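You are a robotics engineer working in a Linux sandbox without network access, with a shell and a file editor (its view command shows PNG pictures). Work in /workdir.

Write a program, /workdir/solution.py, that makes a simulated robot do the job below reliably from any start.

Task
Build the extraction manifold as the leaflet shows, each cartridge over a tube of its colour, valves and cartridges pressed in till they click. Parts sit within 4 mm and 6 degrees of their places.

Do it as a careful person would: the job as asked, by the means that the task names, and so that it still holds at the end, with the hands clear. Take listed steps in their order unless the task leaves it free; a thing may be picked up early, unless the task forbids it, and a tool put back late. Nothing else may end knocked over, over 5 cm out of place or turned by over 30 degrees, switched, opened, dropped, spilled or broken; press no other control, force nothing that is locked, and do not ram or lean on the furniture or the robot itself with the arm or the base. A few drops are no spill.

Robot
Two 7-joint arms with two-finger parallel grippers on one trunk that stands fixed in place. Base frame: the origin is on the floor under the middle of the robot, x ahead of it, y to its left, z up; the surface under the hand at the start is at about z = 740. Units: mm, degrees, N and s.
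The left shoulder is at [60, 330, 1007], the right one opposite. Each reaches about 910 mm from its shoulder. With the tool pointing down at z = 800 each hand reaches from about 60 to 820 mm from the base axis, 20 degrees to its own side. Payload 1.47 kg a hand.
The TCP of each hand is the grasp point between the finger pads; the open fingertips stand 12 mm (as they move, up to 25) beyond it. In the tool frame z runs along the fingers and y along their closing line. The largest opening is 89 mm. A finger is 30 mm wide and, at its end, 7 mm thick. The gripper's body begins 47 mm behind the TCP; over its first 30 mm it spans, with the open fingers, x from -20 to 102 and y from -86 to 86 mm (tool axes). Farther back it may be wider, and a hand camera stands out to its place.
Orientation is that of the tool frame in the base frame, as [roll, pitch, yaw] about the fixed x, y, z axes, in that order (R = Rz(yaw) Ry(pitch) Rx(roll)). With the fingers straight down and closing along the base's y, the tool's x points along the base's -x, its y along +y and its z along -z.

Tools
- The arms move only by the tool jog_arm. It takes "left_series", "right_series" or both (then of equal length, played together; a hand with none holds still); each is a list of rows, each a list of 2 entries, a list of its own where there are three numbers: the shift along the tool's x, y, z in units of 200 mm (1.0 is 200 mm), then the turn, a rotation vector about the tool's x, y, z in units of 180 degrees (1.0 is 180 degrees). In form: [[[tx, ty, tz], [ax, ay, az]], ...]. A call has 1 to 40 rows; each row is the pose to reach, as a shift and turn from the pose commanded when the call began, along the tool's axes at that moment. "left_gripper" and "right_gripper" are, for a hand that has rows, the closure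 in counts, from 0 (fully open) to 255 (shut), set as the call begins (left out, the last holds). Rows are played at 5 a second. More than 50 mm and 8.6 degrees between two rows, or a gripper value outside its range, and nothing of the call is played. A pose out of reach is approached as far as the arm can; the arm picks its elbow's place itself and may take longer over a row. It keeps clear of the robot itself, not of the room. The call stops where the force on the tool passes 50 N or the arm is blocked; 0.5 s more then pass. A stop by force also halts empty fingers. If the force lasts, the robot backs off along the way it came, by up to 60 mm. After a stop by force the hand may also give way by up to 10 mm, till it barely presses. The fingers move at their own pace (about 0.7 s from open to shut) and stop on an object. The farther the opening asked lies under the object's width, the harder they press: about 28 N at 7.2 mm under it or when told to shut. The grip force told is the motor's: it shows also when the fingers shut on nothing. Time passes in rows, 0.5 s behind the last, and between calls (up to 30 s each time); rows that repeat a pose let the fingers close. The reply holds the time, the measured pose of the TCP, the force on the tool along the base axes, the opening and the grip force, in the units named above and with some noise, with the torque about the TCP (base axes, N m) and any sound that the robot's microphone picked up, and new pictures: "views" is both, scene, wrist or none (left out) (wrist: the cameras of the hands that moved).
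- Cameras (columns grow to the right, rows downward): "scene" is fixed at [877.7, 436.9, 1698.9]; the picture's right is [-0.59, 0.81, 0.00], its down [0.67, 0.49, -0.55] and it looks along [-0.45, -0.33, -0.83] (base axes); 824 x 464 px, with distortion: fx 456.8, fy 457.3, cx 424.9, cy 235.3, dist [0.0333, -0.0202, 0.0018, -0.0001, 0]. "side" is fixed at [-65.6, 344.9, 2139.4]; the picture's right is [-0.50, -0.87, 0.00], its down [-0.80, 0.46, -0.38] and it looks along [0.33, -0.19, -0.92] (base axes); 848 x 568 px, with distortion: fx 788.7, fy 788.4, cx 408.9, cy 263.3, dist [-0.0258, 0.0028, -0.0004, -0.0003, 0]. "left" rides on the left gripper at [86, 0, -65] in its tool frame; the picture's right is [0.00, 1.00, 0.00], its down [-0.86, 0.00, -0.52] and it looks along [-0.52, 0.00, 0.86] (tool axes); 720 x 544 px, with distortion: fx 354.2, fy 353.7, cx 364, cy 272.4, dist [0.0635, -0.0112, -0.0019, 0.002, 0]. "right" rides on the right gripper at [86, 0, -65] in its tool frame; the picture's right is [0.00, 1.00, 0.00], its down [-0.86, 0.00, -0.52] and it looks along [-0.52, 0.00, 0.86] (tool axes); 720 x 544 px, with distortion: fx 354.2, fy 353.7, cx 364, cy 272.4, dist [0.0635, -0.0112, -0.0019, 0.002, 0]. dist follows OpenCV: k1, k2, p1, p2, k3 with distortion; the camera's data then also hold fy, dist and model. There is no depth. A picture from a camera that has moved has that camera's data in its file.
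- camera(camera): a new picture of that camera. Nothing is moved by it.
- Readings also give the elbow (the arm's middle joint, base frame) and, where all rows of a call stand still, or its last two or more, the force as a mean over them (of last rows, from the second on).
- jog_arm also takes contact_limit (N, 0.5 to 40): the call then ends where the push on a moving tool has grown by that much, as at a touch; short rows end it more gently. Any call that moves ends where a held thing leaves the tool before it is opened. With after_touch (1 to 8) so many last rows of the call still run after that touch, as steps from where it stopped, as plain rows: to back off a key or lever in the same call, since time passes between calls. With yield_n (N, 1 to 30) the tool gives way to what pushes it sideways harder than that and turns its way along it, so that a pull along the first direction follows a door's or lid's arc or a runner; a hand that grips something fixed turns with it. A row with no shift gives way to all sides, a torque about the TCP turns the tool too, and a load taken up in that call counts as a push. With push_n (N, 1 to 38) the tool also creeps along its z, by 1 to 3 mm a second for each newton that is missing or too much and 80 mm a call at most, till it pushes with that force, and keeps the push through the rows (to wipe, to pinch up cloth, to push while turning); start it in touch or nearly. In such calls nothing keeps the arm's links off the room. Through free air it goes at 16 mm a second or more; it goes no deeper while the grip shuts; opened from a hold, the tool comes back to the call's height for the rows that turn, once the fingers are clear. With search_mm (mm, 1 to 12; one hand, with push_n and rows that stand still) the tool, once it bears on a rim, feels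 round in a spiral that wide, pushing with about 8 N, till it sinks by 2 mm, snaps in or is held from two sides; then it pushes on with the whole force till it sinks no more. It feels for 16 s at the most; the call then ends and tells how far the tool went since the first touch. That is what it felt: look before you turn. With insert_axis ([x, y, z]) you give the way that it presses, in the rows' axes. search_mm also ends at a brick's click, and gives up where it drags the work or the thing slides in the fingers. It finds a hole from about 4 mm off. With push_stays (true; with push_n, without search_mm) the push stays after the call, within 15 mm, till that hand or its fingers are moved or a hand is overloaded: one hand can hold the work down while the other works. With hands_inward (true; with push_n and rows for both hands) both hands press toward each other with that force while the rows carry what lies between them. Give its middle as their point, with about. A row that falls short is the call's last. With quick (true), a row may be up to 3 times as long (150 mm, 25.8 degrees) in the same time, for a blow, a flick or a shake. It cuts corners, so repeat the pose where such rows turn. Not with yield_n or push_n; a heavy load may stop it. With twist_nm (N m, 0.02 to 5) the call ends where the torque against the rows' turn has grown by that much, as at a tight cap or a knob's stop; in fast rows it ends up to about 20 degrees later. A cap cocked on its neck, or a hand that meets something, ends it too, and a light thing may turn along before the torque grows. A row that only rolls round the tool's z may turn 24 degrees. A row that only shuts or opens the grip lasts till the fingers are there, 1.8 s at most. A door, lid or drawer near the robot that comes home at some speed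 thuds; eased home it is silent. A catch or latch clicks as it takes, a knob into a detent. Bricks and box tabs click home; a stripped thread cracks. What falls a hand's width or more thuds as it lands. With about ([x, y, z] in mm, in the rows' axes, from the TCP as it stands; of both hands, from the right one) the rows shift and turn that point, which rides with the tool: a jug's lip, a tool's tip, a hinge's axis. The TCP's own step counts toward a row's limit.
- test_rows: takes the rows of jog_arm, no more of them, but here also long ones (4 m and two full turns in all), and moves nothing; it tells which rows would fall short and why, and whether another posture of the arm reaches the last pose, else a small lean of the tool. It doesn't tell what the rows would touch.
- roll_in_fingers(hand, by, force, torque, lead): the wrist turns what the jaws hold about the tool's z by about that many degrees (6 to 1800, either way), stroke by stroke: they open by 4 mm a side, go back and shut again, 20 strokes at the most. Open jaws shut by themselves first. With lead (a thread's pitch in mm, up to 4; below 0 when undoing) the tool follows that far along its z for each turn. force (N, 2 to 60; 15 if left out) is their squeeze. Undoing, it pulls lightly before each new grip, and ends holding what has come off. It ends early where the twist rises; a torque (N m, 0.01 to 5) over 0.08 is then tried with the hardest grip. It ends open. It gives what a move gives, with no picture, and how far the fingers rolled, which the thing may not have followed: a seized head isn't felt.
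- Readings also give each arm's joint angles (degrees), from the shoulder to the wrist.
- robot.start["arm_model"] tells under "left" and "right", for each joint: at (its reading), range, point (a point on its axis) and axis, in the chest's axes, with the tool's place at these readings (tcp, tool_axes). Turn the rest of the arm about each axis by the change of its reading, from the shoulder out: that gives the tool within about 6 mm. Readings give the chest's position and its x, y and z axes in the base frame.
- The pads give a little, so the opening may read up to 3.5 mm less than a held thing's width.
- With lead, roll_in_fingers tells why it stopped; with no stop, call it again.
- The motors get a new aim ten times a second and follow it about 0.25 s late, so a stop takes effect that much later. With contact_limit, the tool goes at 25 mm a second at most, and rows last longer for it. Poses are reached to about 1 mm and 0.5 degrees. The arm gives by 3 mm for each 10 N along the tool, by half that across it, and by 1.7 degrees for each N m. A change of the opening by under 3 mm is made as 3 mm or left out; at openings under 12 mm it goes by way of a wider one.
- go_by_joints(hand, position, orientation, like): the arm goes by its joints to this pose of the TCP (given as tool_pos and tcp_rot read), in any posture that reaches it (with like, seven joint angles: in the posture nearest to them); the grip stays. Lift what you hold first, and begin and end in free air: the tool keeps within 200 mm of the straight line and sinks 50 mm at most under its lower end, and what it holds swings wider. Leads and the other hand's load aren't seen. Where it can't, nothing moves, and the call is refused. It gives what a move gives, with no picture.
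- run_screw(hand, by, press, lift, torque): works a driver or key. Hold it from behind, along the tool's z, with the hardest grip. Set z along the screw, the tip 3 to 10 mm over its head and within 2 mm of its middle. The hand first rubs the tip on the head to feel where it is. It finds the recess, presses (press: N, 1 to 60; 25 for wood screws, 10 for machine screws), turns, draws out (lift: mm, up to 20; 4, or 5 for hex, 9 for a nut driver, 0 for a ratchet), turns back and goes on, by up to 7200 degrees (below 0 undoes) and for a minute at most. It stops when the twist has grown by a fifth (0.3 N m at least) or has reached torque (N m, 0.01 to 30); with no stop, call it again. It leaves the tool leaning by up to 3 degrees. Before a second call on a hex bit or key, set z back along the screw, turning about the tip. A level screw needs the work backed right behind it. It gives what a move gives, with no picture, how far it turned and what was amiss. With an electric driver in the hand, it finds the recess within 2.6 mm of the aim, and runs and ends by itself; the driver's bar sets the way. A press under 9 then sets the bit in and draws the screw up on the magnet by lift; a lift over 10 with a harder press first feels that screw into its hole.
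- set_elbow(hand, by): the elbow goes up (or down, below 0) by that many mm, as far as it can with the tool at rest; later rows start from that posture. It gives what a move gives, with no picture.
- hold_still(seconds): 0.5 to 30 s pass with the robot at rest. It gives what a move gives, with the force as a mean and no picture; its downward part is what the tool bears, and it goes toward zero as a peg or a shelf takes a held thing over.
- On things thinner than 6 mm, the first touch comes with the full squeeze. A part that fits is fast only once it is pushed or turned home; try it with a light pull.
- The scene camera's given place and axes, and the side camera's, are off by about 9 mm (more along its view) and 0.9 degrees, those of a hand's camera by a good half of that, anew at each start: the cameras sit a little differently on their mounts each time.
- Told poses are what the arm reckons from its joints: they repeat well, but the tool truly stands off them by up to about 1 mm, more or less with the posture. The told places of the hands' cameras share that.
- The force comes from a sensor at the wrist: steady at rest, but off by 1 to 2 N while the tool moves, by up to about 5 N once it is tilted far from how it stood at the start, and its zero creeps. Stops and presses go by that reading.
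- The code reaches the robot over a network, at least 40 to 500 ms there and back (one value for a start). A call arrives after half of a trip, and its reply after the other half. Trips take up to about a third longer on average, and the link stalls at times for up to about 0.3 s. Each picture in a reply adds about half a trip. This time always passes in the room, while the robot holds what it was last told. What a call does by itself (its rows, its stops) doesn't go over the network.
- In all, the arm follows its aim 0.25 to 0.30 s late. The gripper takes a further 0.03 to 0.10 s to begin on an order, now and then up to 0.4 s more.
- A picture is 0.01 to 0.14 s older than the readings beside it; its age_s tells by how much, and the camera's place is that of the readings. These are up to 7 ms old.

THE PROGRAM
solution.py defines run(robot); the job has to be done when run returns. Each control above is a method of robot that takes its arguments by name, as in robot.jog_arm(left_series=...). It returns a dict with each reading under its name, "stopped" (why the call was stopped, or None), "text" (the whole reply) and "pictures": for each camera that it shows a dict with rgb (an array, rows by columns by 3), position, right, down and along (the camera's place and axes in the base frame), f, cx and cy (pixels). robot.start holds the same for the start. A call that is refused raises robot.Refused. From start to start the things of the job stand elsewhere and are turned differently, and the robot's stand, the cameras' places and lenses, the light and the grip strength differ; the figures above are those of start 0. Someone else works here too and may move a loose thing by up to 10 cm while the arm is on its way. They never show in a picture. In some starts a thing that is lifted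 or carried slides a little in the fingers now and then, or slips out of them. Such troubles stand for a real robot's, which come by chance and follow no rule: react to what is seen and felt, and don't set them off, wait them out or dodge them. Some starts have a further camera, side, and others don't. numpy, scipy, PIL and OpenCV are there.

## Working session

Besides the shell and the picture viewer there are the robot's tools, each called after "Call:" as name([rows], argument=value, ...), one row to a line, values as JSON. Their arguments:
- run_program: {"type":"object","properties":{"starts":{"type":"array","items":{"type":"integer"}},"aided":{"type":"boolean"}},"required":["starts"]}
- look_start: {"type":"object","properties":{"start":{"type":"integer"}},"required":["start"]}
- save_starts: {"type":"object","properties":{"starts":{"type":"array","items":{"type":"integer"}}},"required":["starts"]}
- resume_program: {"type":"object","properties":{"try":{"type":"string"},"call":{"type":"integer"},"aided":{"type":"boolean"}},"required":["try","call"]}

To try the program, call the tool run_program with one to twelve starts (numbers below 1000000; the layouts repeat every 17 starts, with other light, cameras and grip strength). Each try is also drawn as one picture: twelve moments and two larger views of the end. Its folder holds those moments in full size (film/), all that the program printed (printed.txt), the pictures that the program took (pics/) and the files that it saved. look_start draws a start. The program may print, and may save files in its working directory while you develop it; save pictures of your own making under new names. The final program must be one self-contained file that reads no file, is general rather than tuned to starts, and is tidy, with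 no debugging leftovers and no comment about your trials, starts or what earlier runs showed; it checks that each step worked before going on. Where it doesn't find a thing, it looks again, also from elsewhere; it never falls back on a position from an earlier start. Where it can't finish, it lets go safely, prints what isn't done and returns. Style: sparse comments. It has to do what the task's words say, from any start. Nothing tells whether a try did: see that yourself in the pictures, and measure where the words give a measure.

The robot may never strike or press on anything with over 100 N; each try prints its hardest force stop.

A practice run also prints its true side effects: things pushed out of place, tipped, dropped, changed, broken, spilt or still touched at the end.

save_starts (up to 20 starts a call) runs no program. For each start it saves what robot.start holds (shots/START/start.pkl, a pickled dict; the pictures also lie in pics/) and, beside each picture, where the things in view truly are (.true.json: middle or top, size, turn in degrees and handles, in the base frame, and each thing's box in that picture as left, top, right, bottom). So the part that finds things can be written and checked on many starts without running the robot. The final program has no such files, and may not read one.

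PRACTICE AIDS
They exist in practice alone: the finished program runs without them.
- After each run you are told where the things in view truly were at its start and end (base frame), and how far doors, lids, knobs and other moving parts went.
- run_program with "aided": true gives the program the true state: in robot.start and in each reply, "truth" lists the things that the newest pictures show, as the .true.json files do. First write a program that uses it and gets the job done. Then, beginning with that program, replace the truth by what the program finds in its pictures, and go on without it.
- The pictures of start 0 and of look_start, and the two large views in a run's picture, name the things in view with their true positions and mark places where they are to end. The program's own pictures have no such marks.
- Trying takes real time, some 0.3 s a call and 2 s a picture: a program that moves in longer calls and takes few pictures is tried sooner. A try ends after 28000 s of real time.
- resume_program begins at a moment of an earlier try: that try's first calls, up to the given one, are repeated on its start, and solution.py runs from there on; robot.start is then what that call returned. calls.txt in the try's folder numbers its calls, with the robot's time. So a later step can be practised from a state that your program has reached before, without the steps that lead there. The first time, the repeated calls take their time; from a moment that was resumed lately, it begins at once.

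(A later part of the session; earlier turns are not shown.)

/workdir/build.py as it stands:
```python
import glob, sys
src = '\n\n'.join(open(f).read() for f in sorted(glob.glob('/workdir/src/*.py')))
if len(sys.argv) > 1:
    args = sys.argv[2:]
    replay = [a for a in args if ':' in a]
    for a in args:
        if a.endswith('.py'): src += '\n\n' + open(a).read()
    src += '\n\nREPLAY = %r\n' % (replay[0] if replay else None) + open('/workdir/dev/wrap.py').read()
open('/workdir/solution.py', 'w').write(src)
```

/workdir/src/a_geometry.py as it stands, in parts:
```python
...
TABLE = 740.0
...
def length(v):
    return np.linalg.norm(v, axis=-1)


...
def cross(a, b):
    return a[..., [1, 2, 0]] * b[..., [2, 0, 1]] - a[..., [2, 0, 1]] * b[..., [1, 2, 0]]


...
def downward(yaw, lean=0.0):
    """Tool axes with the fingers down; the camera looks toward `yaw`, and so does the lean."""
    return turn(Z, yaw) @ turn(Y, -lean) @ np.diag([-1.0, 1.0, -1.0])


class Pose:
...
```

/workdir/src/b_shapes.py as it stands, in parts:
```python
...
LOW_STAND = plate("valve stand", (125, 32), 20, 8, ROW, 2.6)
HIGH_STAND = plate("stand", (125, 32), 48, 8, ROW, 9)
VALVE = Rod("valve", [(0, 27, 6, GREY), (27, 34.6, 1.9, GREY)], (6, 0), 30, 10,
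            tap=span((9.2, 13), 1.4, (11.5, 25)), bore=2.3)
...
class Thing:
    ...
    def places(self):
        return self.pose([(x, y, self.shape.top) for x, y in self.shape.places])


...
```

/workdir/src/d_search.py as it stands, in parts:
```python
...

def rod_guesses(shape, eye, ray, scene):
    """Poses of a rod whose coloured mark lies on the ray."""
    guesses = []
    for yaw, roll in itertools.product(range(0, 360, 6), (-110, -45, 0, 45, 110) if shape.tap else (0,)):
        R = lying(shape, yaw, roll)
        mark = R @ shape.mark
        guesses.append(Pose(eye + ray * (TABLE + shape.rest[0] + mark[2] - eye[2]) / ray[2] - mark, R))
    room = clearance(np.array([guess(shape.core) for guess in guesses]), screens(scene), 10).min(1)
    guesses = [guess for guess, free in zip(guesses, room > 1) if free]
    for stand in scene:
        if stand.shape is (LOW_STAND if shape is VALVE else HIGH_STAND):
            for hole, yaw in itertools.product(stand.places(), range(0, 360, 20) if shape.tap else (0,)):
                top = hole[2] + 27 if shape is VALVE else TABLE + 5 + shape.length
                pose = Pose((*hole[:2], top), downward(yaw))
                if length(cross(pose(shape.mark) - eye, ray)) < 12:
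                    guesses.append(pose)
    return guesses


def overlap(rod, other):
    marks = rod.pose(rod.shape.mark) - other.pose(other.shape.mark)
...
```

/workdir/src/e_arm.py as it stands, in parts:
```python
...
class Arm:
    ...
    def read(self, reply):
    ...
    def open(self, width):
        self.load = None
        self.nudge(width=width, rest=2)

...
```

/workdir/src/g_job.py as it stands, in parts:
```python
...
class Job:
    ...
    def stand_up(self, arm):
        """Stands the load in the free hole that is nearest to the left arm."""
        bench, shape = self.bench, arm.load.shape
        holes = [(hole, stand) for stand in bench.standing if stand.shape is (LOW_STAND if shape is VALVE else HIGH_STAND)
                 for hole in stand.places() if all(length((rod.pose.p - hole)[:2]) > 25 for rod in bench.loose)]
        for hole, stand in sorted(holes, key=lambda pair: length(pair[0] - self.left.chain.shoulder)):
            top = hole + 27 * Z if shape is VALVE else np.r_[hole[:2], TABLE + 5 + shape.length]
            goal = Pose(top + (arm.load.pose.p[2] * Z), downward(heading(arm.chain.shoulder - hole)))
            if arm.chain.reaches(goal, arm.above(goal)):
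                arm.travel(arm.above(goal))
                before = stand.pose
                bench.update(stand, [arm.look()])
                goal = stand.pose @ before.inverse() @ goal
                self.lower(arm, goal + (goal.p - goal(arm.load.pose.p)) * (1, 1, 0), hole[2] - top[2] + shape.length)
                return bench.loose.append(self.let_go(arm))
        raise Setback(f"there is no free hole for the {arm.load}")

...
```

```bash
cd /workdir; cat dev/wrap.py dev/hooks.py dev/replay.py dev/lab.py dev/fake.py dev/mont.py; ls runs; tail -60 runs/019_start0/log.txt | cut -c1-220
```

```text
import pickle, time as _time, traceback, sys as _sys, os as _os
np.set_printoptions(precision=1, suppress=True, linewidth=220)
LOG = open('log.txt', 'w', buffering=1); CALLS = [0]; TRUTH = {}
def log(*a): print('  #', *a, file=LOG)
def pack(reply):
    r = dict(reply)
    r['pictures'] = {k: {**p, 'rgb': cv2.imencode('.png', p['rgb'][..., ::-1], [cv2.IMWRITE_PNG_COMPRESSION, 1])[1]} for k, p in (reply.get('pictures') or {}).items() if k in ('left', 'right', 'scene')}
    return r
def unpack(r):
    return {**r, 'pictures': {k: {**p, 'rgb': cv2.imdecode(p['rgb'], 1)[..., ::-1].copy()} for k, p in r['pictures'].items()}}
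def records(path):
    out = []
    with open(path, 'rb') as f:
        while True:
            try: out.append(pickle.load(f))
            except EOFError: return out
class EndOfTape(BaseException): pass
class Recorder:
    def __init__(s, robot, tape=None, out='rec.pkl'):
        s.robot, s.tape, s.out = robot, tape or [], open(out, 'wb')
        s.Refused = robot.Refused if robot else type('Refused', (Exception,), {})
        first = s.tape.pop(0) if s.tape else ('start', {}, pack(robot.start))
        pickle.dump(first, s.out); s.start = unpack(first[2])
    def __getattr__(s, name):
        def call(**kw):
            CALLS[0] += 1
            if s.tape:
                n, _, r = s.tape.pop(0)
                if n != name: log('TAPE MISMATCH', n, name); raise EndOfTape
            elif s.robot is None: raise EndOfTape
            else:
                try: r = pack(getattr(s.robot, name)(**kw))
                except s.Refused as e: r = str(e)
            pickle.dump((name, kw, r), s.out); s.out.flush()
            f = _sys._getframe(1); stack = []
            while f:
                if f.f_code.co_name not in ('nudge', 'run', 'attempt', '<module>', 'plain_run', 'logged', '<genexpr>', '<listcomp>') and 'self' in f.f_locals: stack.append(f.f_code.co_name)
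                f = f.f_back
            side = kw.get('hand') or ('left' if 'left_series' in kw else 'right')
            if isinstance(r, str):
                print(CALLS[0], '>'.join(stack[::-1]), 'REFUSED', r[:200], file=LOG); raise s.Refused(r)
            extra = [l[:70] for l in r['text'].split('\n') if not l.startswith(('left', 'right', 'chest', 'time', 'picture', 'truth')) and 'changed by as much' not in l and l.strip()]
            print(CALLS[0], '>'.join(stack[::-1][-4:]), side[0], np.array(r[side + '_tool_pos']), 'F', np.array(r[side + '_ft_force']), 'w', r[side + '_width'],
                  'PIC' if r['pictures'] else '', 'touch' if 'changed by as much' in r['text'] else '', *extra, file=LOG)
            if r.get('truth'): TRUTH['now'] = r['truth']
            return unpack(r)
        return call
_print = print
def print(*a, **k):
    _print(*a, **k)
    if 'file' not in k: _print('>>>', *a, file=LOG)
if _os.path.exists('/workdir/dev/hooks.py'): exec(open('/workdir/dev/hooks.py').read())
STATE = {}
SHAPES = {s.name: s for s in (LEAFLET, LOW_STAND, HIGH_STAND, LID, RACK, TANK, VALVE, CARTRIDGE, TUBE)}
def save_state(job):
    b = job.bench; out = {k: [(t.shape.name, t.pose.p, t.pose.R, t.colour) for t in getattr(b, k)] for k in ('standing', 'built', 'loose')}
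    out.update(front=b.front, mounts=[a.mount for a in job.arms], surveys=job.surveys, calls=CALLS[0])
    pickle.dump(out, open(f'state{CALLS[0]}.pkl', 'wb')); log('state', CALLS[0])
def load_state(job, st):
    for k in ('standing', 'built', 'loose'): setattr(job.bench, k, [Thing(SHAPES[n], Pose(p, R), c) for n, p, R, c in st[k]])
    job.bench.front, job.surveys = st['front'], st['surveys']
    for a, m in zip(job.arms, st['mounts']): a.mount[:] = m
if 'Job' in globals():
    _init, _attempt = Job.__init__, Job.attempt
    def _new_init(self, robot):
        _init(self, robot)
        if STATE: load_state(self, STATE)
    def _new_attempt(job, *a):
        if job.bench.built: save_state(job)
        return _attempt(job, *a)
    Job.__init__, Job.attempt = _new_init, _new_attempt
plain_run = run
def run(robot):
    tape = None
    if REPLAY and REPLAY.count(':') == 1:
        path, n = REPLAY.split(':'); tape = records(f'/workdir/runs/{path}/rec.pkl')[:int(n) + 1]
    elif REPLAY:
        path, _, n = REPLAY.split(':'); STATE.update(pickle.load(open(f'/workdir/runs/{path}/state{n}.pkl', 'rb'))); CALLS[0] = int(n)
        pickle.dump(STATE, open('state_first.pkl', 'wb'))
    t0 = _time.time()
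    try: plain_run(Recorder(robot, tape))
    except Exception: _print(traceback.format_exc()[-300:]); traceback.print_exc(file=LOG)
    _print('calls', CALLS[0], 'real %.0f cpu %.0f' % (_time.time() - t0, _time.process_time()))
def near_truth(name, p):
    ts = [t for t in TRUTH.get('now', []) if name in t['name']]
    return min(ts, key=lambda t: length(np.array(t['centre']) - p)) if ts else None
def describe(t):
    if t is None: return 'None'
    if isinstance(t.shape, Rod):
        c = t.pose((3.5, 0, 17.5) if t.shape is VALVE else (0, 0, t.shape.length / 2)); s = f'{t} {c} ax {t.pose.R[:, 2].round(2).tolist()} x {t.pose.R[:, 0].round(2).tolist()}'
    else:
        c = t.pose((0, -15, 56.5) if t.shape is TANK else (0, 0, (t.shape.knob or 0) / 2)); s = f'{t} {c} yaw {t.pose.yaw:.1f}'
    tr = near_truth(t.shape.name, c)
    if tr and length(np.array(tr['centre']) - c) < 25: s += f" TRUE err {c - tr['centre']} yaw {tr['yaw']} tilt {tr['tilt']}"
    return s + f' sup {t.support:.2f}/{t.seen}'
def trace(owner, name, show):
    f = getattr(owner, name) if owner else globals()[name]
    def logged(*a, **k):
        r = f(*a, **k)
        try: log(name, show(r, *a))
        except Exception as e: log(name, 'hook failed', repr(e))
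        return r
    setattr(owner, name, logged) if owner else globals().__setitem__(name, logged)
trace(None, 'calibrate', lambda r, v, t: f'{r} {v[0].mount.round(2).tolist()}')
trace(None, 'find_again', lambda r, t, *a: describe(r) + (f' moved {r.pose.p - t.pose.p}' if r else ''))
trace(None, 'measure_offered', lambda r, t, v, b, axes: describe(r) + f' shift {(r.pose.p - t.pose.p) @ axes} roll {heading(r.pose.R[:, 0] @ axes):.0f} tilt {np.degrees(r.pose.R[:, 2] @ axes)[:2]}')
trace(None, 'measure_held', lambda r, t, v, axes: describe(r) + f' tipshift {(r.pose(r.shape.length * Z) - t.pose(r.shape.length * Z)) @ axes} roll {heading(r.pose.R[:, 0] @ axes):.1f} tilt {np.degrees(r.pose.R[:, 2] @ axes)[:2]}')
trace(Job, 'inspect_rod', lambda r, *a: describe(r))
trace(Job, 'survey', lambda r, s, *a: ' '.join(f'{t}{t.pose.p[:2].round().astype(int).tolist()}{t.support:.2f}' for t in s.bench.standing + s.bench.loose))
trace(Job, 'grasp_for', lambda g, s, rod, *a: g and f'{rod} {g.arm.side} final {g.final} open {g.opening} yaw {wrap(heading(-g.pose.R[:, 0]) - heading(rod.pose.R[:, 2])):.0f} lean {np.degrees(np.arccos(-g.pose.R[2, 2].clip(-1, 1))):.0f} room {g.room(s.bench.boxes(but=rod)):.1f}')
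trace(Job, 'press', lambda r, s, goal, *a: f'{r} goal {goal.p}')
trace(Job, 'put_rod', lambda r, s, *a: '=' * 20 + describe(s.bench.built[-1]))
trace(Job, 'put_plate', lambda r, s, *a: '=' * 20 + describe(s.bench.built[-1]))
"""exec this, then job = replay(RUN, first_state_call or None, last_call): replays a tape offline with the current src."""
import os, sys, glob
exec(open('/workdir/dev/lab.py').read()); lab_records = records
def tape_of(name):
    """call number -> record"""
    rec = lab_records(name); f = glob.glob(f'/workdir/runs/{name}*/state_first.pkl')
    return dict(enumerate(rec, pickle.load(open(f[0], 'rb'))['calls'] if f else 0))
def replay(name, first=0, last=99999, out='/workdir/tmp/replay'):
    global REPLAY
    os.makedirs(out, exist_ok=True); os.chdir(out); REPLAY = None
    if 'Recorder' not in globals(): exec(open('/workdir/dev/wrap.py').read(), globals())
    T = tape_of(name); CALLS[0] = first; STATE.clear()
    if first: STATE.update(pickle.load(open(glob.glob(f'/workdir/runs/{name}*/state{first}.pkl')[0], 'rb')))
    tape = [T[k] for k in sorted(T) if first <= k <= last]
    tape[0] = ('start', {}, {**T[min(T)][2], **tape[0][2]})
    job = Job(Recorder(None, tape, '/dev/null'))
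    try: job.build()
    except EndOfTape: pass
    except Exception: traceback.print_exc()
    os.chdir('/workdir'); job.M = {a.side: a.mount for a in job.arms}; job.T = T; return job
import glob, pickle, sys, time, json
sys.path.insert(0, '/workdir/dev')
for _f in sorted(glob.glob('/workdir/src/*.py')): exec(compile(open(_f).read(), _f, 'exec'))
np.set_printoptions(precision=2, suppress=True, linewidth=200)
from truth import truth
def load(name, mounts):
    d = pickle.load(open(name + '.pkl', 'rb')); d['rgb'] = cv2.imread(name + '.png')[..., ::-1].copy(); r = d['reply']
    side = min(('left', 'right'), key=lambda s: length(np.array(r[s + '_tool_pos']) - d['position']) if s + '_tool_pos' in r else 1e9)
    side = d.get('side', side)
    tool = Pose(r[side + '_tool_pos'], Rotation.from_euler('xyz', r[side + '_tcp_rot'], degrees=True).as_matrix())
    v = View(d, mounts[side], [b.moved(tool) for b in gripper(r[side + '_width'])[:10]])
    v.tool, v.side, v.name, v.reply = tool, side, name.split('/')[-1], r
    return v
def load_start(i):
    mounts = {'left': np.zeros(6), 'right': np.zeros(6)}
    return {f.split('/')[-1][:-4]: load(f[:-4], mounts) for f in sorted(glob.glob(f'/workdir/data/{i}/*.pkl'))}, mounts
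def draw(view, things=(), boxes=(), k=1, crop=None, occl=(), gamma=.8):
    im = cv2.resize((255 * (view.rgb[..., ::-1] / 255.) ** gamma).astype(np.uint8), None, fx=k, fy=k, interpolation=cv2.INTER_CUBIC)
    px = lambda uv: tuple(np.round((np.array(uv) + .5) * k - .5).astype(int).clip(-9999, 9999).tolist())
    for b in boxes:
        c = np.array(list(itertools.product((-1, 1), repeat=3))); uv = view.project(b.pose(c * b.half))
        for i in range(8):
            for j in range(i):
                if (c[i] != c[j]).sum() == 1: cv2.line(im, px(uv[i]), px(uv[j]), (0, 255, 255), 1)
    for t in things:
        m = match_edges(view, t, t.pose, 1, occl)
        if m is None: continue
        for uv, c in zip(view.project(t.pose(m[0])), m[3]): cv2.circle(im, px(uv), 1, (255, 255, 0) if c > .5 else (255, 0, 255), -1)
    if crop is not None:
        c = px(view.project(np.array(crop[0], float))); im = cv2.getRectSubPix(im, (crop[1], crop[1]), (float(c[0]), float(c[1])))
    cv2.putText(im, view.name, (3, 12), 0, .4, (0, 255, 0)); return im
def sheet(ims, c, out='/workdir/tmp/m.png'):
    ims = list(ims)
    while len(ims) % c: ims.append(ims[0] * 0)
    cv2.imwrite(out, np.vstack([np.hstack(ims[k:k + c]) for k in range(0, len(ims), c)]))
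def load_all(i):
    V, M = load_start(i); MM = pickle.load(open('/workdir/tmp/mounts.pkl', 'rb'))
    for s in M: M[s][:] = MM[i][s]
    shapes = {s.name: s for s in (LEAFLET, LOW_STAND, HIGH_STAND, LID, RACK, TANK)}
    return V, M, [Thing(shapes[n], Pose(p, R)) for n, p, R in pickle.load(open('/workdir/tmp/scenes.pkl', 'rb'))[i]]
def load_rods(i):
    shapes = {s.name: s for s in (VALVE, CARTRIDGE, TUBE)}
    return [Thing(shapes[n], Pose(p, R), c) for n, p, R, c in pickle.load(open(f'/workdir/tmp/rods{i}.pkl', 'rb'))]
def roll_of(t):
    return heading(frame(t.pose.R[:, 2], Z).T @ t.pose.R[:, 0])
def records(run):
    out = []
    with open(glob.glob(f'/workdir/runs/{run}*/rec.pkl')[0], 'rb') as f:
        while True:
            try: out.append(pickle.load(f))
            except EOFError: return out
def tool_of(r, side): return Pose(r[side + '_tool_pos'], Rotation.from_euler('xyz', r[side + '_tcp_rot'], degrees=True).as_matrix())
def rec_view(rec, k, mounts=None):
    r = rec[k][2]; side, p = next((s, p) for s, p in r['pictures'].items() if s in ('left', 'right'))
    v = View({**p, 'rgb': cv2.imdecode(p['rgb'], 1)[..., ::-1].copy()}, mounts[side] if mounts else np.zeros(6), [b.moved(tool_of(r, side)) for b in gripper(r[side + '_width'])[:10]])
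    v.name, v.side, v.reply, v.tool = str(k), side, r, tool_of(r, side); return v
class FakeRobot:
    class Refused(Exception): pass
    def __init__(s, i): s.start = pickle.load(open(f'/workdir/shots/{i}/start.pkl', 'rb'))
def fake_world(i):
    V, M, S = load_all(i); b = Bench(); r = FakeRobot(i)
    b.standing = [t for t in S if t.shape in (LOW_STAND, HIGH_STAND, LEAFLET)]; tank = next(t for t in S if t.shape is TANK)
    b.built = [tank, Thing(LID, tank.pose + 88 * Z)]; b.loose = [t for t in load_rods(i) if t.shape is not TUBE]; b.front = b.get(LOW_STAND).pose.p[0] - 40
    L, R = Arm(r, 'left', b), Arm(r, 'right', b); L.other, R.other = R, L
    return b, L, R
import sys,cv2,numpy as np,argparse,os
ap=argparse.ArgumentParser(); ap.add_argument('files',nargs='+'); ap.add_argument('-c',type=int,default=2); ap.add_argument('-s',type=float,default=1); ap.add_argument('-r',action='store_true'); ap.add_argument('--crop'); ap.add_argument('-o',default='tmp/m.png'); ap.add_argument('-g',type=float,default=1)
a=ap.parse_args(); ims=[]
for f in a.files:
    im=cv2.imread(f)
    if a.crop: x0,y0,x1,y1=map(int,a.crop.split(',')); im=im[y0:y1,x0:x1]
    if a.r: im=im[::-1,::-1]
    if a.g!=1: im=(255*(im/255.)**a.g).astype(np.uint8)
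    im=cv2.resize(im,None,fx=a.s,fy=a.s,interpolation=cv2.INTER_CUBIC if a.s>1 else cv2.INTER_AREA)
    if ims and im.shape!=ims[0].shape: im=cv2.resize(im,ims[0].shape[1::-1])
    cv2.putText(im,os.path.basename(f)[:-4],(4,14),0,0.45,(0,255,0),1); ims.append(im)
while len(ims)%a.c: ims.append(ims[0]*0)
cv2.imwrite(a.o,np.vstack([np.hstack(ims[k:k+a.c]) for k in range(0,len(ims),a.c)]))
002_start0
003_start0
004_start0
005_start0
006_start0
007_start0
008_start0
009_start0
010_start0
011_start0
012_start0
012_start1
012_start13
013_start2
013_start3
013_start4
013_start5
013_start6
013_start7
013_start8
014_start10
014_start11
014_start12
014_start14
014_start15
014_start16
014_start9
015_start0
016_start0
017_start0
018_start0
019_start0
197 survey>overview>park>travel l [ 329.6  539.6 1090.4] F [ 0.5 -0.2  0.4] w 88.4  
198 build>survey>overview>travel r [ 372.  -270.3 1079.3] F [-0.2  0.3  0.1] w 88.4  
199 build>survey>overview>look r [ 372.  -270.5 1079.2] F [-0.1  0.2  0.1] w 88.4 PIC 
200 build>survey>overview>travel r [ 403.     8.7 1078.7] F [-0.1  0.4  0.1] w 88.4  
201 build>survey>overview>look r [ 402.     9.6 1078.7] F [-0.2  0.4  0. ] w 88.4 PIC 
202 build>survey>overview>travel r [ 559.9   10.2 1058.9] F [-0.2  0.4 -0.2] w 88.4  
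203 build>survey>overview>look r [ 559.9   10.3 1059. ] F [-0.3  0.6 -0.1] w 88.4 PIC 
204 build>survey>overview>travel r [ 560.1 -269.  1058.7] F [-0.5  0.6 -0.1] w 88.4  
205 build>survey>overview>look r [ 560.7 -270.  1059. ] F [-0.3  0.8 -0.2] w 88.4 PIC 
  # find_again tank [530.8 284.7 796.3] yaw -168.4 TRUE err [-0.2 -0.3  0.3] yaw -168.0 tilt 0 sup 0.64/846 moved [ 0.2  0.1 -0.3]
  # survey valve stand[335, -90]0.97 stand[555, -90]0.92 stand[446, -90]0.78 lid[319, 297]0.99 leaflet[705, 236]0.72 blue cartridge[379, 124]0.93 yellow cartridge[294, -51]0.93 valve[453, -278]0.90 blue cartridge[629, 15
>>> Setback with the blue tube: no blue tube is to be had
206 build>recover>open l [ 330.1  540.  1089.8] F [0.6 0.  0.3] w 88.4  
207 build>recover>open r [ 559.9 -270.3 1058.6] F [-0.3  0.7 -0.2] w 88.4  
208 survey>overview>park>travel r [ 329.8 -540.3 1089.8] F [ 0.1  0.5 -0.1] w 88.4  
209 build>survey>overview>travel l [ 345.9  464.7 1078.7] F [ 0.5 -0.5  0.6] w 88.4  
210 build>survey>overview>look l [ 345.8  465.1 1078.7] F [ 0.5 -0.5  0.6] w 88.4 PIC 
211 build>survey>overview>travel l [ 345.7  164.8 1078.6] F [ 0.7 -0.4  0.9] w 88.4  
212 build>survey>overview>look l [ 345.7  164.8 1078.6] F [ 0.8 -0.6  0.9] w 88.4 PIC 
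213 build>survey>overview>travel l [ 534.3  164.7 1059.4] F [ 0.1  0.7 -1.9] w 88.4  
214 build>survey>overview>look l [ 534.2  164.7 1059.4] F [ 0.1  0.7 -1.8] w 88.4 PIC 
215 build>survey>overview>travel l [ 534.3  465.3 1058.9] F [ 0.4  0.6 -1.9] w 88.4  
216 build>survey>overview>look l [ 534.3  465.4 1058.9] F [ 0.4  0.5 -1.8] w 88.4 PIC 
217 survey>overview>park>travel l [ 329.7  540.  1089.9] F [ 0.3 -0.2  0.2] w 88.4  
218 build>survey>overview>travel r [ 345.8 -284.5 1078.7] F [ 0.1  0.3 -0.1] w 88.4  
219 build>survey>overview>look r [ 345.9 -284.7 1078.7] F [-0.1  0.2  0. ] w 88.4 PIC 
220 build>survey>overview>travel r [ 375.6   -4.6 1078.4] F [-0.1  0.3 -0.1] w 88.4  
221 build>survey>overview>look r [ 375.8   -4.9 1078.2] F [-0.2  0.  -0.1] w 88.4 PIC 
222 build>survey>overview>travel r [ 534.4   -5.3 1058.5] F [-0.3  0.2 -0.1] w 88.4  
223 build>survey>overview>look r [ 534.3   -5.3 1058.4] F [-0.3  0.2  0. ] w 88.4 PIC 
224 build>survey>overview>travel r [ 535.2 -284.4 1059. ] F [-0.2  0.5 -0.3] w 88.4  
225 build>survey>overview>look r [ 534.2 -285.2 1059.4] F [ 0.1  0.3 -0.3] w 88.4 PIC 
  # find_again tank [530.7 284.7 796.4] yaw -168.4 TRUE err [-0.3 -0.3  0.4] yaw -168.0 tilt 0 sup 0.61/825 moved [-0.1  0.   0. ]
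  # survey valve stand[335, -90]0.96 stand[555, -90]0.94 stand[445, -90]0.80 lid[319, 297]0.97 leaflet[705, 236]0.76 yellow cartridge[294, -51]0.92 blue cartridge[379, 124]0.92 valve[453, -278]0.91 valve[254, -109]0.90 b
>>> Setback with the blue tube: no blue tube is to be had
226 build>recover>open l [ 329.7  540.  1090.2] F [0.8 0.1 0.6] w 88.4  
227 build>recover>open r [ 534.2 -285.2 1059.4] F [-0.1  0.3 -0.2] w 88.4  
228 survey>overview>park>travel r [ 330.2 -539.9 1090.1] F [0.1 0.1 0. ] w 88.4  
229 build>survey>overview>travel l [ 345.8  435.1 1079.1] F [ 0.4 -0.3  0.5] w 88.4  
230 build>survey>overview>look l [ 345.7  435.2 1079.1] F [ 0.4 -0.3  0.4] w 88.4 PIC 
231 build>survey>overview>travel l [ 346.1  134.9 1078.3] F [ 0.7 -0.3  0.6] w 88.4  
232 build>survey>overview>look l [ 346.2  134.9 1078.3] F [0.7 0.  0.7] w 88.4 PIC 
233 build>survey>overview>travel l [ 534.3  135.1 1058.6] F [ 0.4  1.1 -1.9] w 88.4  
234 build>survey>overview>look l [ 534.2  135.2 1058.8] F [ 0.3  1.1 -1.9] w 88.4 PIC 
235 build>survey>overview>travel l [ 533.5  435.5 1058.6] F [ 0.5  0.8 -2. ] w 88.4  
236 build>survey>overview>look l [ 533.7  435.2 1058.6] F [ 0.6  0.8 -2.1] w 88.4 PIC 
237 survey>overview>park>travel l [ 330.1  540.4 1090.3] F [0.7 0.1 0.3] w 88.4  
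238 build>survey>overview>travel r [ 345.5 -314.8 1078.5] F [-0.2  0.2  0. ] w 88.4  
239 build>survey>overview>look r [ 345.7 -315.3 1078.4] F [-0.4  0.1 -0.1] w 88.4 PIC 
240 build>survey>overview>travel r [ 375.3  -34.  1078.5] F [-0.4  0.3  0.2] w 88.4  
241 build>survey>overview>look r [ 375.7  -34.6 1078.4] F [-0.4  0.2  0.1] w 88.4 PIC 
242 build>survey>overview>travel r [ 534.2  -34.6 1058.8] F [-0.4  0.4  0. ] w 88.4  
243 build>survey>overview>look r [ 534.2  -34.5 1058.9] F [-0.5  0.4  0.1] w 88.4 PIC 
244 build>survey>overview>travel r [ 533.8 -314.9 1059.1] F [-0.4  0.3 -0.1] w 88.4  
245 build>survey>overview>look r [ 534.  -314.5 1059.1] F [-0.4  0.4 -0.1] w 88.4 PIC 
  # find_again tank [530.7 284.6 796.5] yaw -168.4 TRUE err [-0.3 -0.4  0.5] yaw -168.0 tilt 0 sup 0.60/753 moved [-0.  -0.1  0.1]
  # survey valve stand[335, -90]0.96 stand[555, -90]0.94 stand[446, -90]0.79 lid[319, 297]0.95 leaflet[706, 236]0.86 yellow cartridge[294, -51]0.93 blue cartridge[379, 124]0.92 blue cartridge[630, 15]0.90 red cartridge[7
>>> Setback with the blue tube: no blue tube is to be had
>>> Not done: blue tube, lid, valve, valve, valve, valve, valve, valve, red cartridge, red cartridge, yellow cartridge, yellow cartridge, blue cartridge, blue cartridge
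246 build>park>travel r [ 329.4 -540.1 1090.2] F [-0.1  0.2 -0.1] w 88.4  
```

```bash
cd /workdir; sed -n '/state 139/,/^196/p' runs/019_start0/log.txt | cut -c1-260; grep -n "survey valve" runs/019_start0/log.txt | head -3 | cut -c1-900
```

```text
  # state 139
  # grasp_for blue tube right final False open 30 yaw -66 lean 0 room 10.0
140 inspect_rod>views_of>park>travel l [ 329.6  539.7 1090.5] F [ 0.7 -0.1  0. ] w 22.4  
141 fetch>inspect_rod>views_of>travel r [ 605.7 -176.4  944.3] F [-0.4  0.1  0.6] w 88.8  
142 fetch>inspect_rod>views_of>look r [ 605.  -175.3  944.3] F [-0.4  0.   0.5] w 88.8 PIC 
143 fetch>inspect_rod>views_of>travel r [ 600.6 -215.4  944.5] F [-0.3  0.2  0.5] w 88.8  
144 fetch>inspect_rod>views_of>look r [ 600.5 -215.2  944.6] F [-0.2  0.1  0.5] w 88.8 PIC 
  # find_again stand [444.6 -89.6 737.7] yaw 89.8 sup 0.98/264 moved [-0.3  0.3 -0.3]
  # find_again stand [554.6 -89.6 741.7] yaw 89.9 sup 0.87/258 moved [-0.2  0.2 -0.7]
  # inspect_rod blue tube [ 554.8 -189.5  786.6] ax [0.0, 0.0, -1.0] x [-1.0, 0.0, -0.0] TRUE err [-0.2  0.5 -0.4] yaw 90.0 tilt 0 sup 0.88/68
  # grasp_for blue tube right final False open 30 yaw -176 lean 0 room 10.0
145 put_rod>fetch>pick>travel r [ 554.9 -189.4  909.1] F [-0.3  0.   0.4] w 88.8  
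146 put_rod>fetch>pick>jog r [ 554.9 -189.2  909.1] F [-0.2 -0.1  0.4] w 30.0  
147 fetch>pick>feel>jog r [ 554.2 -189.3  832.2] F [-0.5  0.   0.5] w 29.6  
148 put_rod>fetch>pick>grip r [ 554.2 -189.3  832.4] F [-0.3 -0.1  0.7] w 15.6  
149 fetch>pick>rise>jog r [ 553.1 -190.5  971.6] F [-0.3 -0.1  0.2] w 15.6  
150 fetch>relay>stand_up>travel r [445.6   9.5 972.3] F [-0.5 -0.1  0.4] w 15.6  
151 fetch>relay>stand_up>look r [445.   10.2 972.1] F [-0.4  0.1  0.4] w 15.6 PIC 
  # find_again stand [445.3 -90.2 737.8] yaw 90.0 sup 0.84/134 moved [ 0.7 -0.6  0.1]
152 relay>stand_up>lower>jog r [444.9   9.6 879.4] F [-0.5  0.   0.4] w 15.6  
153 stand_up>lower>feel>jog r [445.2   9.9 842.9] F [0.1 0.2 0.6] w 15.6  touch
154 relay>stand_up>let_go>open r [445.2   9.9 842.9] F [-0.4  0.   0.5] w 24.8  
155 stand_up>let_go>rise>jog r [444.5   9.7 908.7] F [-0.4  0.2  0.2] w 24.8  
  # grasp_for blue tube left final True open 30 yaw 89 lean 0 room 10.0
156 inspect_rod>views_of>park>travel r [ 330.1 -540.3 1090.1] F [-0.3  0.1  0.4] w 24.8  
157 fetch>inspect_rod>views_of>travel l [485.8 -23.9 953.7] F [ 0.2 -0.6  0.7] w 22.4  
158 fetch>inspect_rod>views_of>look l [486.  -23.5 953.9] F [ 0.  -0.4  0.7] w 88.4 PIC 
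159 fetch>inspect_rod>views_of>travel l [450.4 -42.2 953.7] F [ 0.1 -0.6  0.5] w 88.4  
160 fetch>inspect_rod>views_of>look l [450.7 -42.3 953.8] F [ 0.1 -0.4  0.5] w 88.4 PIC 
  # find_again stand [444.9 -89.6 737.8] yaw 89.8 sup 0.81/212 moved [-0.3  0.7  0. ]
  # inspect_rod None
  # grasp_for blue tube right final True open 32 yaw -180 lean 0 room 10.0
161 inspect_rod>views_of>park>travel l [ 329.6  540.3 1090.1] F [0.1 0.  0. ] w 88.4  
162 fetch>inspect_rod>views_of>travel r [ 480.9 -289.7  926.5] F [-0.2  0.1  0.3] w 24.8  
163 fetch>inspect_rod>views_of>look r [ 480.8 -289.7  926.5] F [-0.3  0.3  0.2] w 88.4 PIC 
164 fetch>inspect_rod>views_of>travel r [ 604.6 -277.5  910.7] F [-0.4  0.3  0.5] w 88.4  
165 fetch>inspect_rod>views_of>look r [ 604.6 -277.6  910.8] F [-0.4  0.1  0.3] w 88.4 PIC 
  # find_again stand [444.6 -89.4 737.4] yaw 89.7 sup 0.76/168 moved [-0.3  0.2 -0.4]
  # find_again stand [554.1 -89.3 741.4] yaw 90.0 sup 0.92/162 moved [-0.5  0.3 -0.3]
  # inspect_rod None
>>> Setback with the blue tube: no blue tube is to be had
166 build>recover>open l [ 329.7  539.9 1089.8] F [ 0.3 -0.1  0. ] w 88.4  
167 build>recover>open r [ 604.6 -277.6  910.8] F [-0.3  0.1  0.4] w 88.4  
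168 survey>overview>park>travel r [ 330.  -540.  1089.7] F [-0.1  0.2  0.4] w 88.4  
169 build>survey>overview>travel l [ 397.9  465.1 1078.6] F [-0.1 -0.2  0.9] w 88.4  
170 build>survey>overview>look l [ 397.8  465.2 1078.7] F [-0.1 -0.2  1. ] w 88.4 PIC 
171 build>survey>overview>travel l [ 398.   164.9 1078.4] F [ 0.2 -0.2  0.8] w 88.4  
172 build>survey>overview>look l [ 398.1  165.  1078.5] F [ 0.2 -0.2  0.9] w 88.4 PIC 
173 build>survey>overview>travel l [ 586.1  164.9 1058.6] F [-0.2  0.7 -1.3] w 88.4  
174 build>survey>overview>look l [ 586.2  165.  1058.7] F [-0.2  0.7 -1.4] w 88.4 PIC 
175 build>survey>overview>travel l [ 586.5  464.7 1058.9] F [-0.2  0.7 -2.1] w 88.4  
176 build>survey>overview>look l [ 586.4  464.8 1059. ] F [-0.2  0.6 -2.2] w 88.4 PIC 
177 survey>overview>park>travel l [ 329.8  540.4 1089.9] F [-0.3  0.  -0.4] w 88.4  
178 build>survey>overview>travel r [ 397.7 -284.5 1078.3] F [-0.2  0.3  0.1] w 88.4  
179 build>survey>overview>look r [ 397.6 -284.9 1078.4] F [-0.3  0.2  0.3] w 88.4 PIC 
180 build>survey>overview>travel r [ 428.3   -6.4 1079. ] F [-0.1  0.3  0. ] w 88.4  
181 build>survey>overview>look r [ 427.6   -5.1 1078.9] F [-0.3  0.1  0.3] w 88.4 PIC 
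182 build>survey>overview>travel r [ 586.6   -5.1 1058.8] F [-0.2  0.4  0.1] w 88.4  
183 build>survey>overview>look r [ 586.5   -5.1 1058.7] F [-0.2  0.5  0. ] w 88.4 PIC 
184 build>survey>overview>travel r [ 586.8 -284.4 1058.7] F [-0.5  0.5  0.1] w 88.4  
185 build>survey>overview>look r [ 586.1 -284.8 1058.8] F [-0.4  0.4  0.1] w 88.4 PIC 
  # find_again tank [530.6 284.6 796.6] yaw -168.4 TRUE err [-0.4 -0.4  0.6] yaw -168.0 tilt 0 sup 0.63/775 moved [ 0.2  0.1 -0.7]
  # survey valve stand[335, -90]0.98 stand[555, -90]0.93 stand[445, -90]0.85 lid[319, 297]0.94 leaflet[705, 236]0.79 blue cartridge[379, 124]0.92 yellow cartridge[294, -51]0.92 valve[254, -109]0.91 valve[502, 165]0.90 valve[454, -278]0.90 blue cartridge[629, 1
>>> Setback with the blue tube: no blue tube is to be had
186 build>recover>open l [ 329.9  540.2 1090. ] F [0.  0.  0.4] w 88.4  
187 build>recover>open r [ 586.1 -284.8 1058.8] F [-0.3  0.5  0.1] w 88.4  
188 survey>overview>park>travel r [ 329.4 -540.3 1090.5] F [-0.2  0.3 -0.1] w 88.4  
189 build>survey>overview>travel l [ 371.9  480.4 1078.9] F [ 0.1 -0.3  0.7] w 88.4  
190 build>survey>overview>look l [ 371.8  480.3 1078.9] F [ 0.2 -0.3  0.8] w 88.4 PIC 
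191 build>survey>overview>travel l [ 372.2  179.6 1079.2] F [ 0.5 -0.4  1.1] w 88.4  
192 build>survey>overview>look l [ 371.6  180.  1078.6] F [ 0.4 -0.3  0.8] w 88.4 PIC 
193 build>survey>overview>travel l [ 559.8  179.5 1058.9] F [ 0.   0.4 -2. ] w 88.4  
194 build>survey>overview>look l [ 559.8  179.7 1058.8] F [ 0.   0.6 -2. ] w 88.4 PIC 
195 build>survey>overview>travel l [ 559.8  480.5 1059.3] F [ 0.2  0.7 -1.9] w 88.4  
196 build>survey>overview>look l [ 559.9  480.  1059.2] F [ 0.2  0.8 -1.9] w 88.4 PIC 
47:  # survey valve stand[335, -90]0.96 stand[445, -90]0.81 stand[555, -90]0.66 lid[319, 297]0.91 rack[472, 479]0.87 leaflet[705, 236]0.81 valve[391, -71]0.95 yellow cartridge[294, -51]0.93 blue cartridge[630, 15]0.92 valve[454, -278]0.91 valve[253, -109]0.90 valve[519, -171]0.88 valve[335, 173]0.87 red cartridge[766, -159]0.86 yellow cartridge[506, 85]0.86 blue cartridge[379, 124]0.86 red cartridge[548, 153]0.86 blue tube[555, -190]0.83 valve[502, 165]0.80 red tube[555, -110]0.80 yellow tube[555, -150]0.79 red tube[555, -30]0.75 blue tube[555, -70]0.74 yellow tube[555, 10]0.71
246:  # survey valve stand[335, -90]0.98 stand[555, -90]0.93 stand[445, -90]0.85 lid[319, 297]0.94 leaflet[705, 236]0.79 blue cartridge[379, 124]0.92 yellow cartridge[294, -51]0.92 valve[254, -109]0.91 valve[502, 165]0.90 valve[454, -278]0.90 blue cartridge[629, 15]0.90 valve[391, -70]0.87 valve[335, 174]0.87 red cartridge[765, -159]0.87 valve[519, -171]0.87 red cartridge[548, 153]0.87 yellow cartridge[506, 85]0.85
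269:  # survey valve stand[335, -90]0.97 stand[555, -90]0.92 stand[446, -90]0.78 lid[319, 297]0.99 leaflet[705, 236]0.72 blue cartridge[379, 124]0.93 yellow cartridge[294, -51]0.93 valve[453, -278]0.90 blue cartridge[629, 15]0.90 valve[254, -109]0.90 valve[502, 165]0.90 valve[336, 173]0.89 valve[392, -70]0.87 valve[519, -171]0.87 red cartridge[765, -159]0.87 red cartridge[548, 153]0.86 yellow cartridge[506, 85]0.85
```

View /workdir/start0/pics/000_side.png

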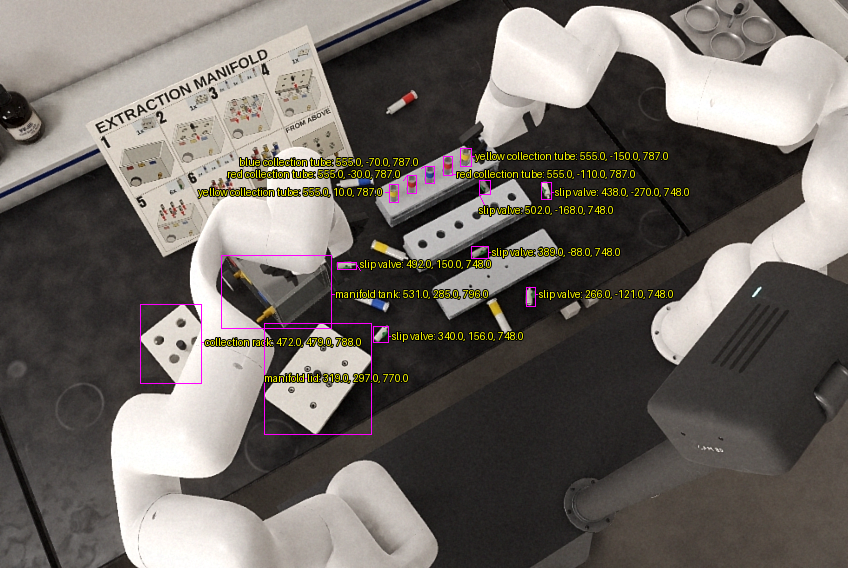

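```bash
cd /workdir; python3 - <<'E'
import re
p='src/d_search.py'; s=open(p).read()
old=s[s.index("    for stand in scene:\n        if stand.shape is (LOW_STAND"):s.index("    return guesses\n\n\ndef overlap")]
new='''    for stand in scene:
        if stand.shape is (LOW_STAND if shape is VALVE else HIGH_STAND):
            variants = [(yaw, 0) for yaw in range(0, 360, 20)] if shape.tap else [(0, lift) for lift in (0, 5, 10)]
            for hole, (yaw, lift) in itertools.product(stand.places(), variants):
                pose = Pose(lowest_top(shape, hole) + lift * Z, downward(yaw))
                if length(cross(pose(shape.mark) - eye, ray)) < 12:
                    guesses.append(pose)
'''
s=s.replace(old,new)
s=s.replace('''def rod_guesses(''','''def lowest_top(shape, hole):
    """Where the top of a rod is when it stands as deep as can be in a stand's hole."""
    return hole + 27 * Z if shape is VALVE else np.r_[hole[:2], TABLE + 5 + shape.length]


def rod_guesses(''')
open(p,'w').write(s)
p='src/g_job.py'; s=open(p).read()
s=s.replace("top = hole + 27 * Z if shape is VALVE else np.r_[hole[:2], TABLE + 5 + shape.length]","top = lowest_top(shape, hole)")
open(p,'w').write(s)
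E
python3 build.py dev 019_start0::139
```

```text
(no output)
```

Call:
resume_program(try="019_start0", call=139, aided=true)

```text
start 0: the program ran to its end; ended at 468 s after 47 calls; force stops 0; side effects: vac lid is still touched; picture: runs/020_start0/film.png
truly, at the start (base frame, mm): manifold tank middle [531.0, 285.0, 796.0], turned -168.0 degrees; collection rack middle [472.0, 479.0, 788.0], turned -167.0 degrees; manifold lid middle [319.0, 297.0, 770.0], turned 115.0 degrees; red collection tube middle [555.0, -110.0, 787.0], turned 90.0 degrees; yellow collection tube middle [555.0, 10.0, 787.0], turned 90.0 degrees; blue collection tube middle [555.0, -190.0, 787.0], turned 90.0 degrees; red collection tube middle [555.0, -30.0, 787.0], turned 90.0 degrees; yellow collection tube middle [555.0, -150.0, 787.0], turned 90.0 degrees; blue collection tube middle [555.0, -70.0, 787.0], turned 90.0 degrees; slip valve middle [502.0, -168.0, 748.0], turned -95.0 degrees; slip valve middle [340.0, 156.0, 748.0], turned 22.0 degrees; slip valve middle [389.0, -88.0, 748.0], turned 0.0 degrees; slip valve middle [266.0, -121.0, 748.0], turned 54.0 degrees; slip valve middle [492.0, 150.0, 748.0], turned -24.0 degrees; slip valve middle [438.0, -270.0, 748.0], turned -109.0 degrees; red sorbent cartridge middle [581.0, 137.0, 749.0], turned -25.0 degrees
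truly, at the end (base frame, mm): manifold tank middle [531.0, 285.0, 796.0], turned -168.0 degrees; collection rack middle [533.0, 270.0, 799.0], turned 12.0 degrees; manifold lid middle [533.0, 269.0, 912.0], turned 12.0 degrees; red collection tube middle [574.0, 304.0, 797.0], turned 54.0 degrees; yellow collection tube middle [538.0, 247.0, 797.0], turned 45.0 degrees; red collection tube middle [583.0, 256.0, 797.0], turned 49.0 degrees; yellow collection tube middle [529.0, 294.0, 797.0], turned 56.0 degrees; blue collection tube middle [494.0, 238.0, 797.0], turned 52.0 degrees; slip valve middle [502.0, -168.0, 748.0], turned -95.0 degrees; slip valve middle [340.0, 156.0, 748.0], turned 22.0 degrees; slip valve middle [389.0, -88.0, 748.0], turned 0.0 degrees; slip valve middle [266.0, -121.0, 748.0], turned 54.0 degrees; slip valve middle [492.0, 150.0, 748.0], turned -24.0 degrees; slip valve middle [438.0, -270.0, 748.0], turned -109.0 degrees; red sorbent cartridge middle [581.0, 137.0, 749.0], turned -25.0 degrees; yellow sorbent cartridge middle [256.0, -48.0, 749.0], turned 175.0 degrees
Setback with the lid: the tank is not to be seen
~~~~~~~~^^^^^^^^^^^
  File "solution.py", line 1532, in _new_attempt
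    return _attempt(job, *a)
  File "solution.py", line 1440, in attempt
    self.recover()
    ~~~~~~~~~~~~^^
  File "solution.py", line 1432, in recover
    raise RuntimeError("recover with load")
RuntimeError: recover with load

calls 186 real 113 cpu 8
```

```bash
cd /workdir; cut -c1-230 runs/020_start0/log.txt | tail -52; ls runs/020_start0/pics | tail -5
```

```text
  # grasp_for blue tube left final True open 30 yaw 26 lean 0 room 10.0
161 put_rod>fetch>pick>travel l [445.3   9.3 909.2] F [ 0.3 -0.5  0.2] w 88.4  
162 put_rod>fetch>pick>jog l [446.5   8.3 909.2] F [0.4 0.1 0.1] w 30.0  
163 fetch>pick>feel>jog l [445.5   8.7 842.8] F [0.2 0.  0.6] w 30.0  
164 put_rod>fetch>pick>grip l [445.5   8.7 842.8] F [0.4 0.  0.7] w 16.0  
165 fetch>pick>rise>jog l [444.8   8.8 971.5] F [ 0.5 -0.1  0.4] w 16.0  
166 build>put_rod>aim>travel l [483.2 285.  971. ] F [-0.1  0.1  0. ] w 16.0  
167 build>put_rod>aim>look l [484.1 284.3 972.1] F [ 0.2 -0.2 -0.4] w 16.0 PIC 
  # find_again tank [530.2 284.7 797.2] yaw -168.4 TRUE err [-0.8 -0.3  1.2] yaw -168.0 tilt 0 sup 0.66/173 moved [-0.2  0.1 -0.1]
168 build>put_rod>lower>jog l [482.5 284.1 903.4] F [ 0.1 -0.2  0.3] w 16.0  
169 put_rod>lower>feel>jog l [483.5 284.1 842.8] F [ 0.5 -0.3  0.7] w 16.0  touch
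170 build>put_rod>let_go>open l [483.6 284.1 842.8] F [ 0.5 -0.1  0.3] w 22.8  
171 put_rod>let_go>rise>jog l [484.1 284.1 909.3] F [ 0.2 -0.4  0. ] w 22.8  
  # put_rod ====================blue tube [483.6 283.8 799.1] ax [-0.0, 0.0, -1.0] x [0.21, -0.98, -0.0] TRUE err [-0.4 -1.2  2.1] yaw 77.0 tilt 0 sup 0.00/0.0
  # state 171
172 put_plate>inspect>views_of>travel l [ 493.1  274.6 1051.9] F [-0.3  0.9 -1.7] w 22.8  
173 put_plate>inspect>views_of>look l [ 493.3  274.6 1051.8] F [-0.2  0.9 -1.7] w 88.8 PIC 
174 put_plate>inspect>views_of>travel l [ 629.9  257.6 1031.7] F [ 0.5 -0.1  0.7] w 88.8  
175 put_plate>inspect>views_of>look l [ 629.7  257.7 1031.4] F [ 0.5 -0.3  0.8] w 88.8 PIC 
  # find_again tank [530.8 284.5 797.1] yaw -168.4 TRUE err [-0.2 -0.5  1.1] yaw -168.0 tilt 0 sup 0.50/342 moved [ 0.7 -0.2 -0.1]
176 put_plate>inspect>views_of>travel l [349.4 293.1 978. ] F [ 0.3  0.6 -0.5] w 88.8  
177 put_plate>inspect>views_of>look l [349.4 293.1 978. ] F [ 0.3  0.6 -0.5] w 88.8 PIC 
178 put_plate>inspect>views_of>travel l [314.7 266.7 978.1] F [ 0.4  0.2 -0.3] w 88.8  
179 put_plate>inspect>views_of>look l [314.5 266.7 977.9] F [ 0.3  0.1 -0.3] w 88.8 PIC 
  # find_again lid [319.  297.1 771. ] yaw 115.2 TRUE err [-0.   0.1  1. ] yaw 115.0 tilt 0 sup 1.00/256 moved [ 0.4 -0.1  1.5]
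180 build>put_plate>pick>travel l [319.1 297.  906.9] F [-0.1 -0.2  0.3] w 88.8  
181 build>put_plate>pick>jog l [318.7 297.5 908.8] F [0.4 0.1 0.3] w 43.9  
182 put_plate>pick>feel>jog l [319.2 296.5 809.9] F [ 0.  -0.1  0.5] w 43.9  
183 build>put_plate>pick>grip l [319.1 296.6 809.9] F [0.  0.1 0.5] w 14.0  
184 put_plate>pick>rise>jog l [318.2 296.6 951.8] F [-0.2 -0.5 -1.8] w 14.0  
185 build>put_plate>aim>travel l [533.8 269.6 952.7] F [-0.1 -0.2 -1.8] w 14.0  
186 build>put_plate>aim>look l [533.5 269.6 952.8] F [-0.1 -0.1 -1.7] w 14.0 PIC 
  # find_again None
>>> Setback with the lid: the tank is not to be seen
Traceback (most recent call last):
  File "solution.py", line 1543, in run
    try: plain_run(Recorder(robot, tape))
         ~~~~~~~~~^^^^^^^^^^^^^^^^^^^^^^^
  File "solution.py", line 1459, in run
    Job(robot).build()
    ~~~~~~~~~~~~~~~~^^
  File "solution.py", line 1451, in build
    if not self.attempt(*steps[0]):
           ~~~~~~~~~~~~^^^^^^^^^^^
  File "solution.py", line 1532, in _new_attempt
    return _attempt(job, *a)
  File "solution.py", line 1440, in attempt
    self.recover()
    ~~~~~~~~~~~~^^
  File "solution.py", line 1432, in recover
    raise RuntimeError("recover with load")
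RuntimeError: recover with load
214_left.png
216_left.json
216_left.png
224_left.json
224_left.png
```

```bash
cd /workdir; python3 dev/mont.py runs/020_start0/pics/224_left.png runs/020_start0/pics/216_left.png runs/020_start0/pics/214_left.png $(ls runs/020_start0/pics/*_left.png | sed -n '5,5p') -c 2; ls runs/020_start0/pics/*.png
```

```text
runs/020_start0/pics/176_right.png
runs/020_start0/pics/178_right.png
runs/020_start0/pics/185_right.png
runs/020_start0/pics/193_left.png
runs/020_start0/pics/195_left.png
runs/020_start0/pics/203_left.png
runs/020_start0/pics/210_left.png
runs/020_start0/pics/212_left.png
runs/020_start0/pics/214_left.png
runs/020_start0/pics/216_left.png
runs/020_start0/pics/224_left.png
```

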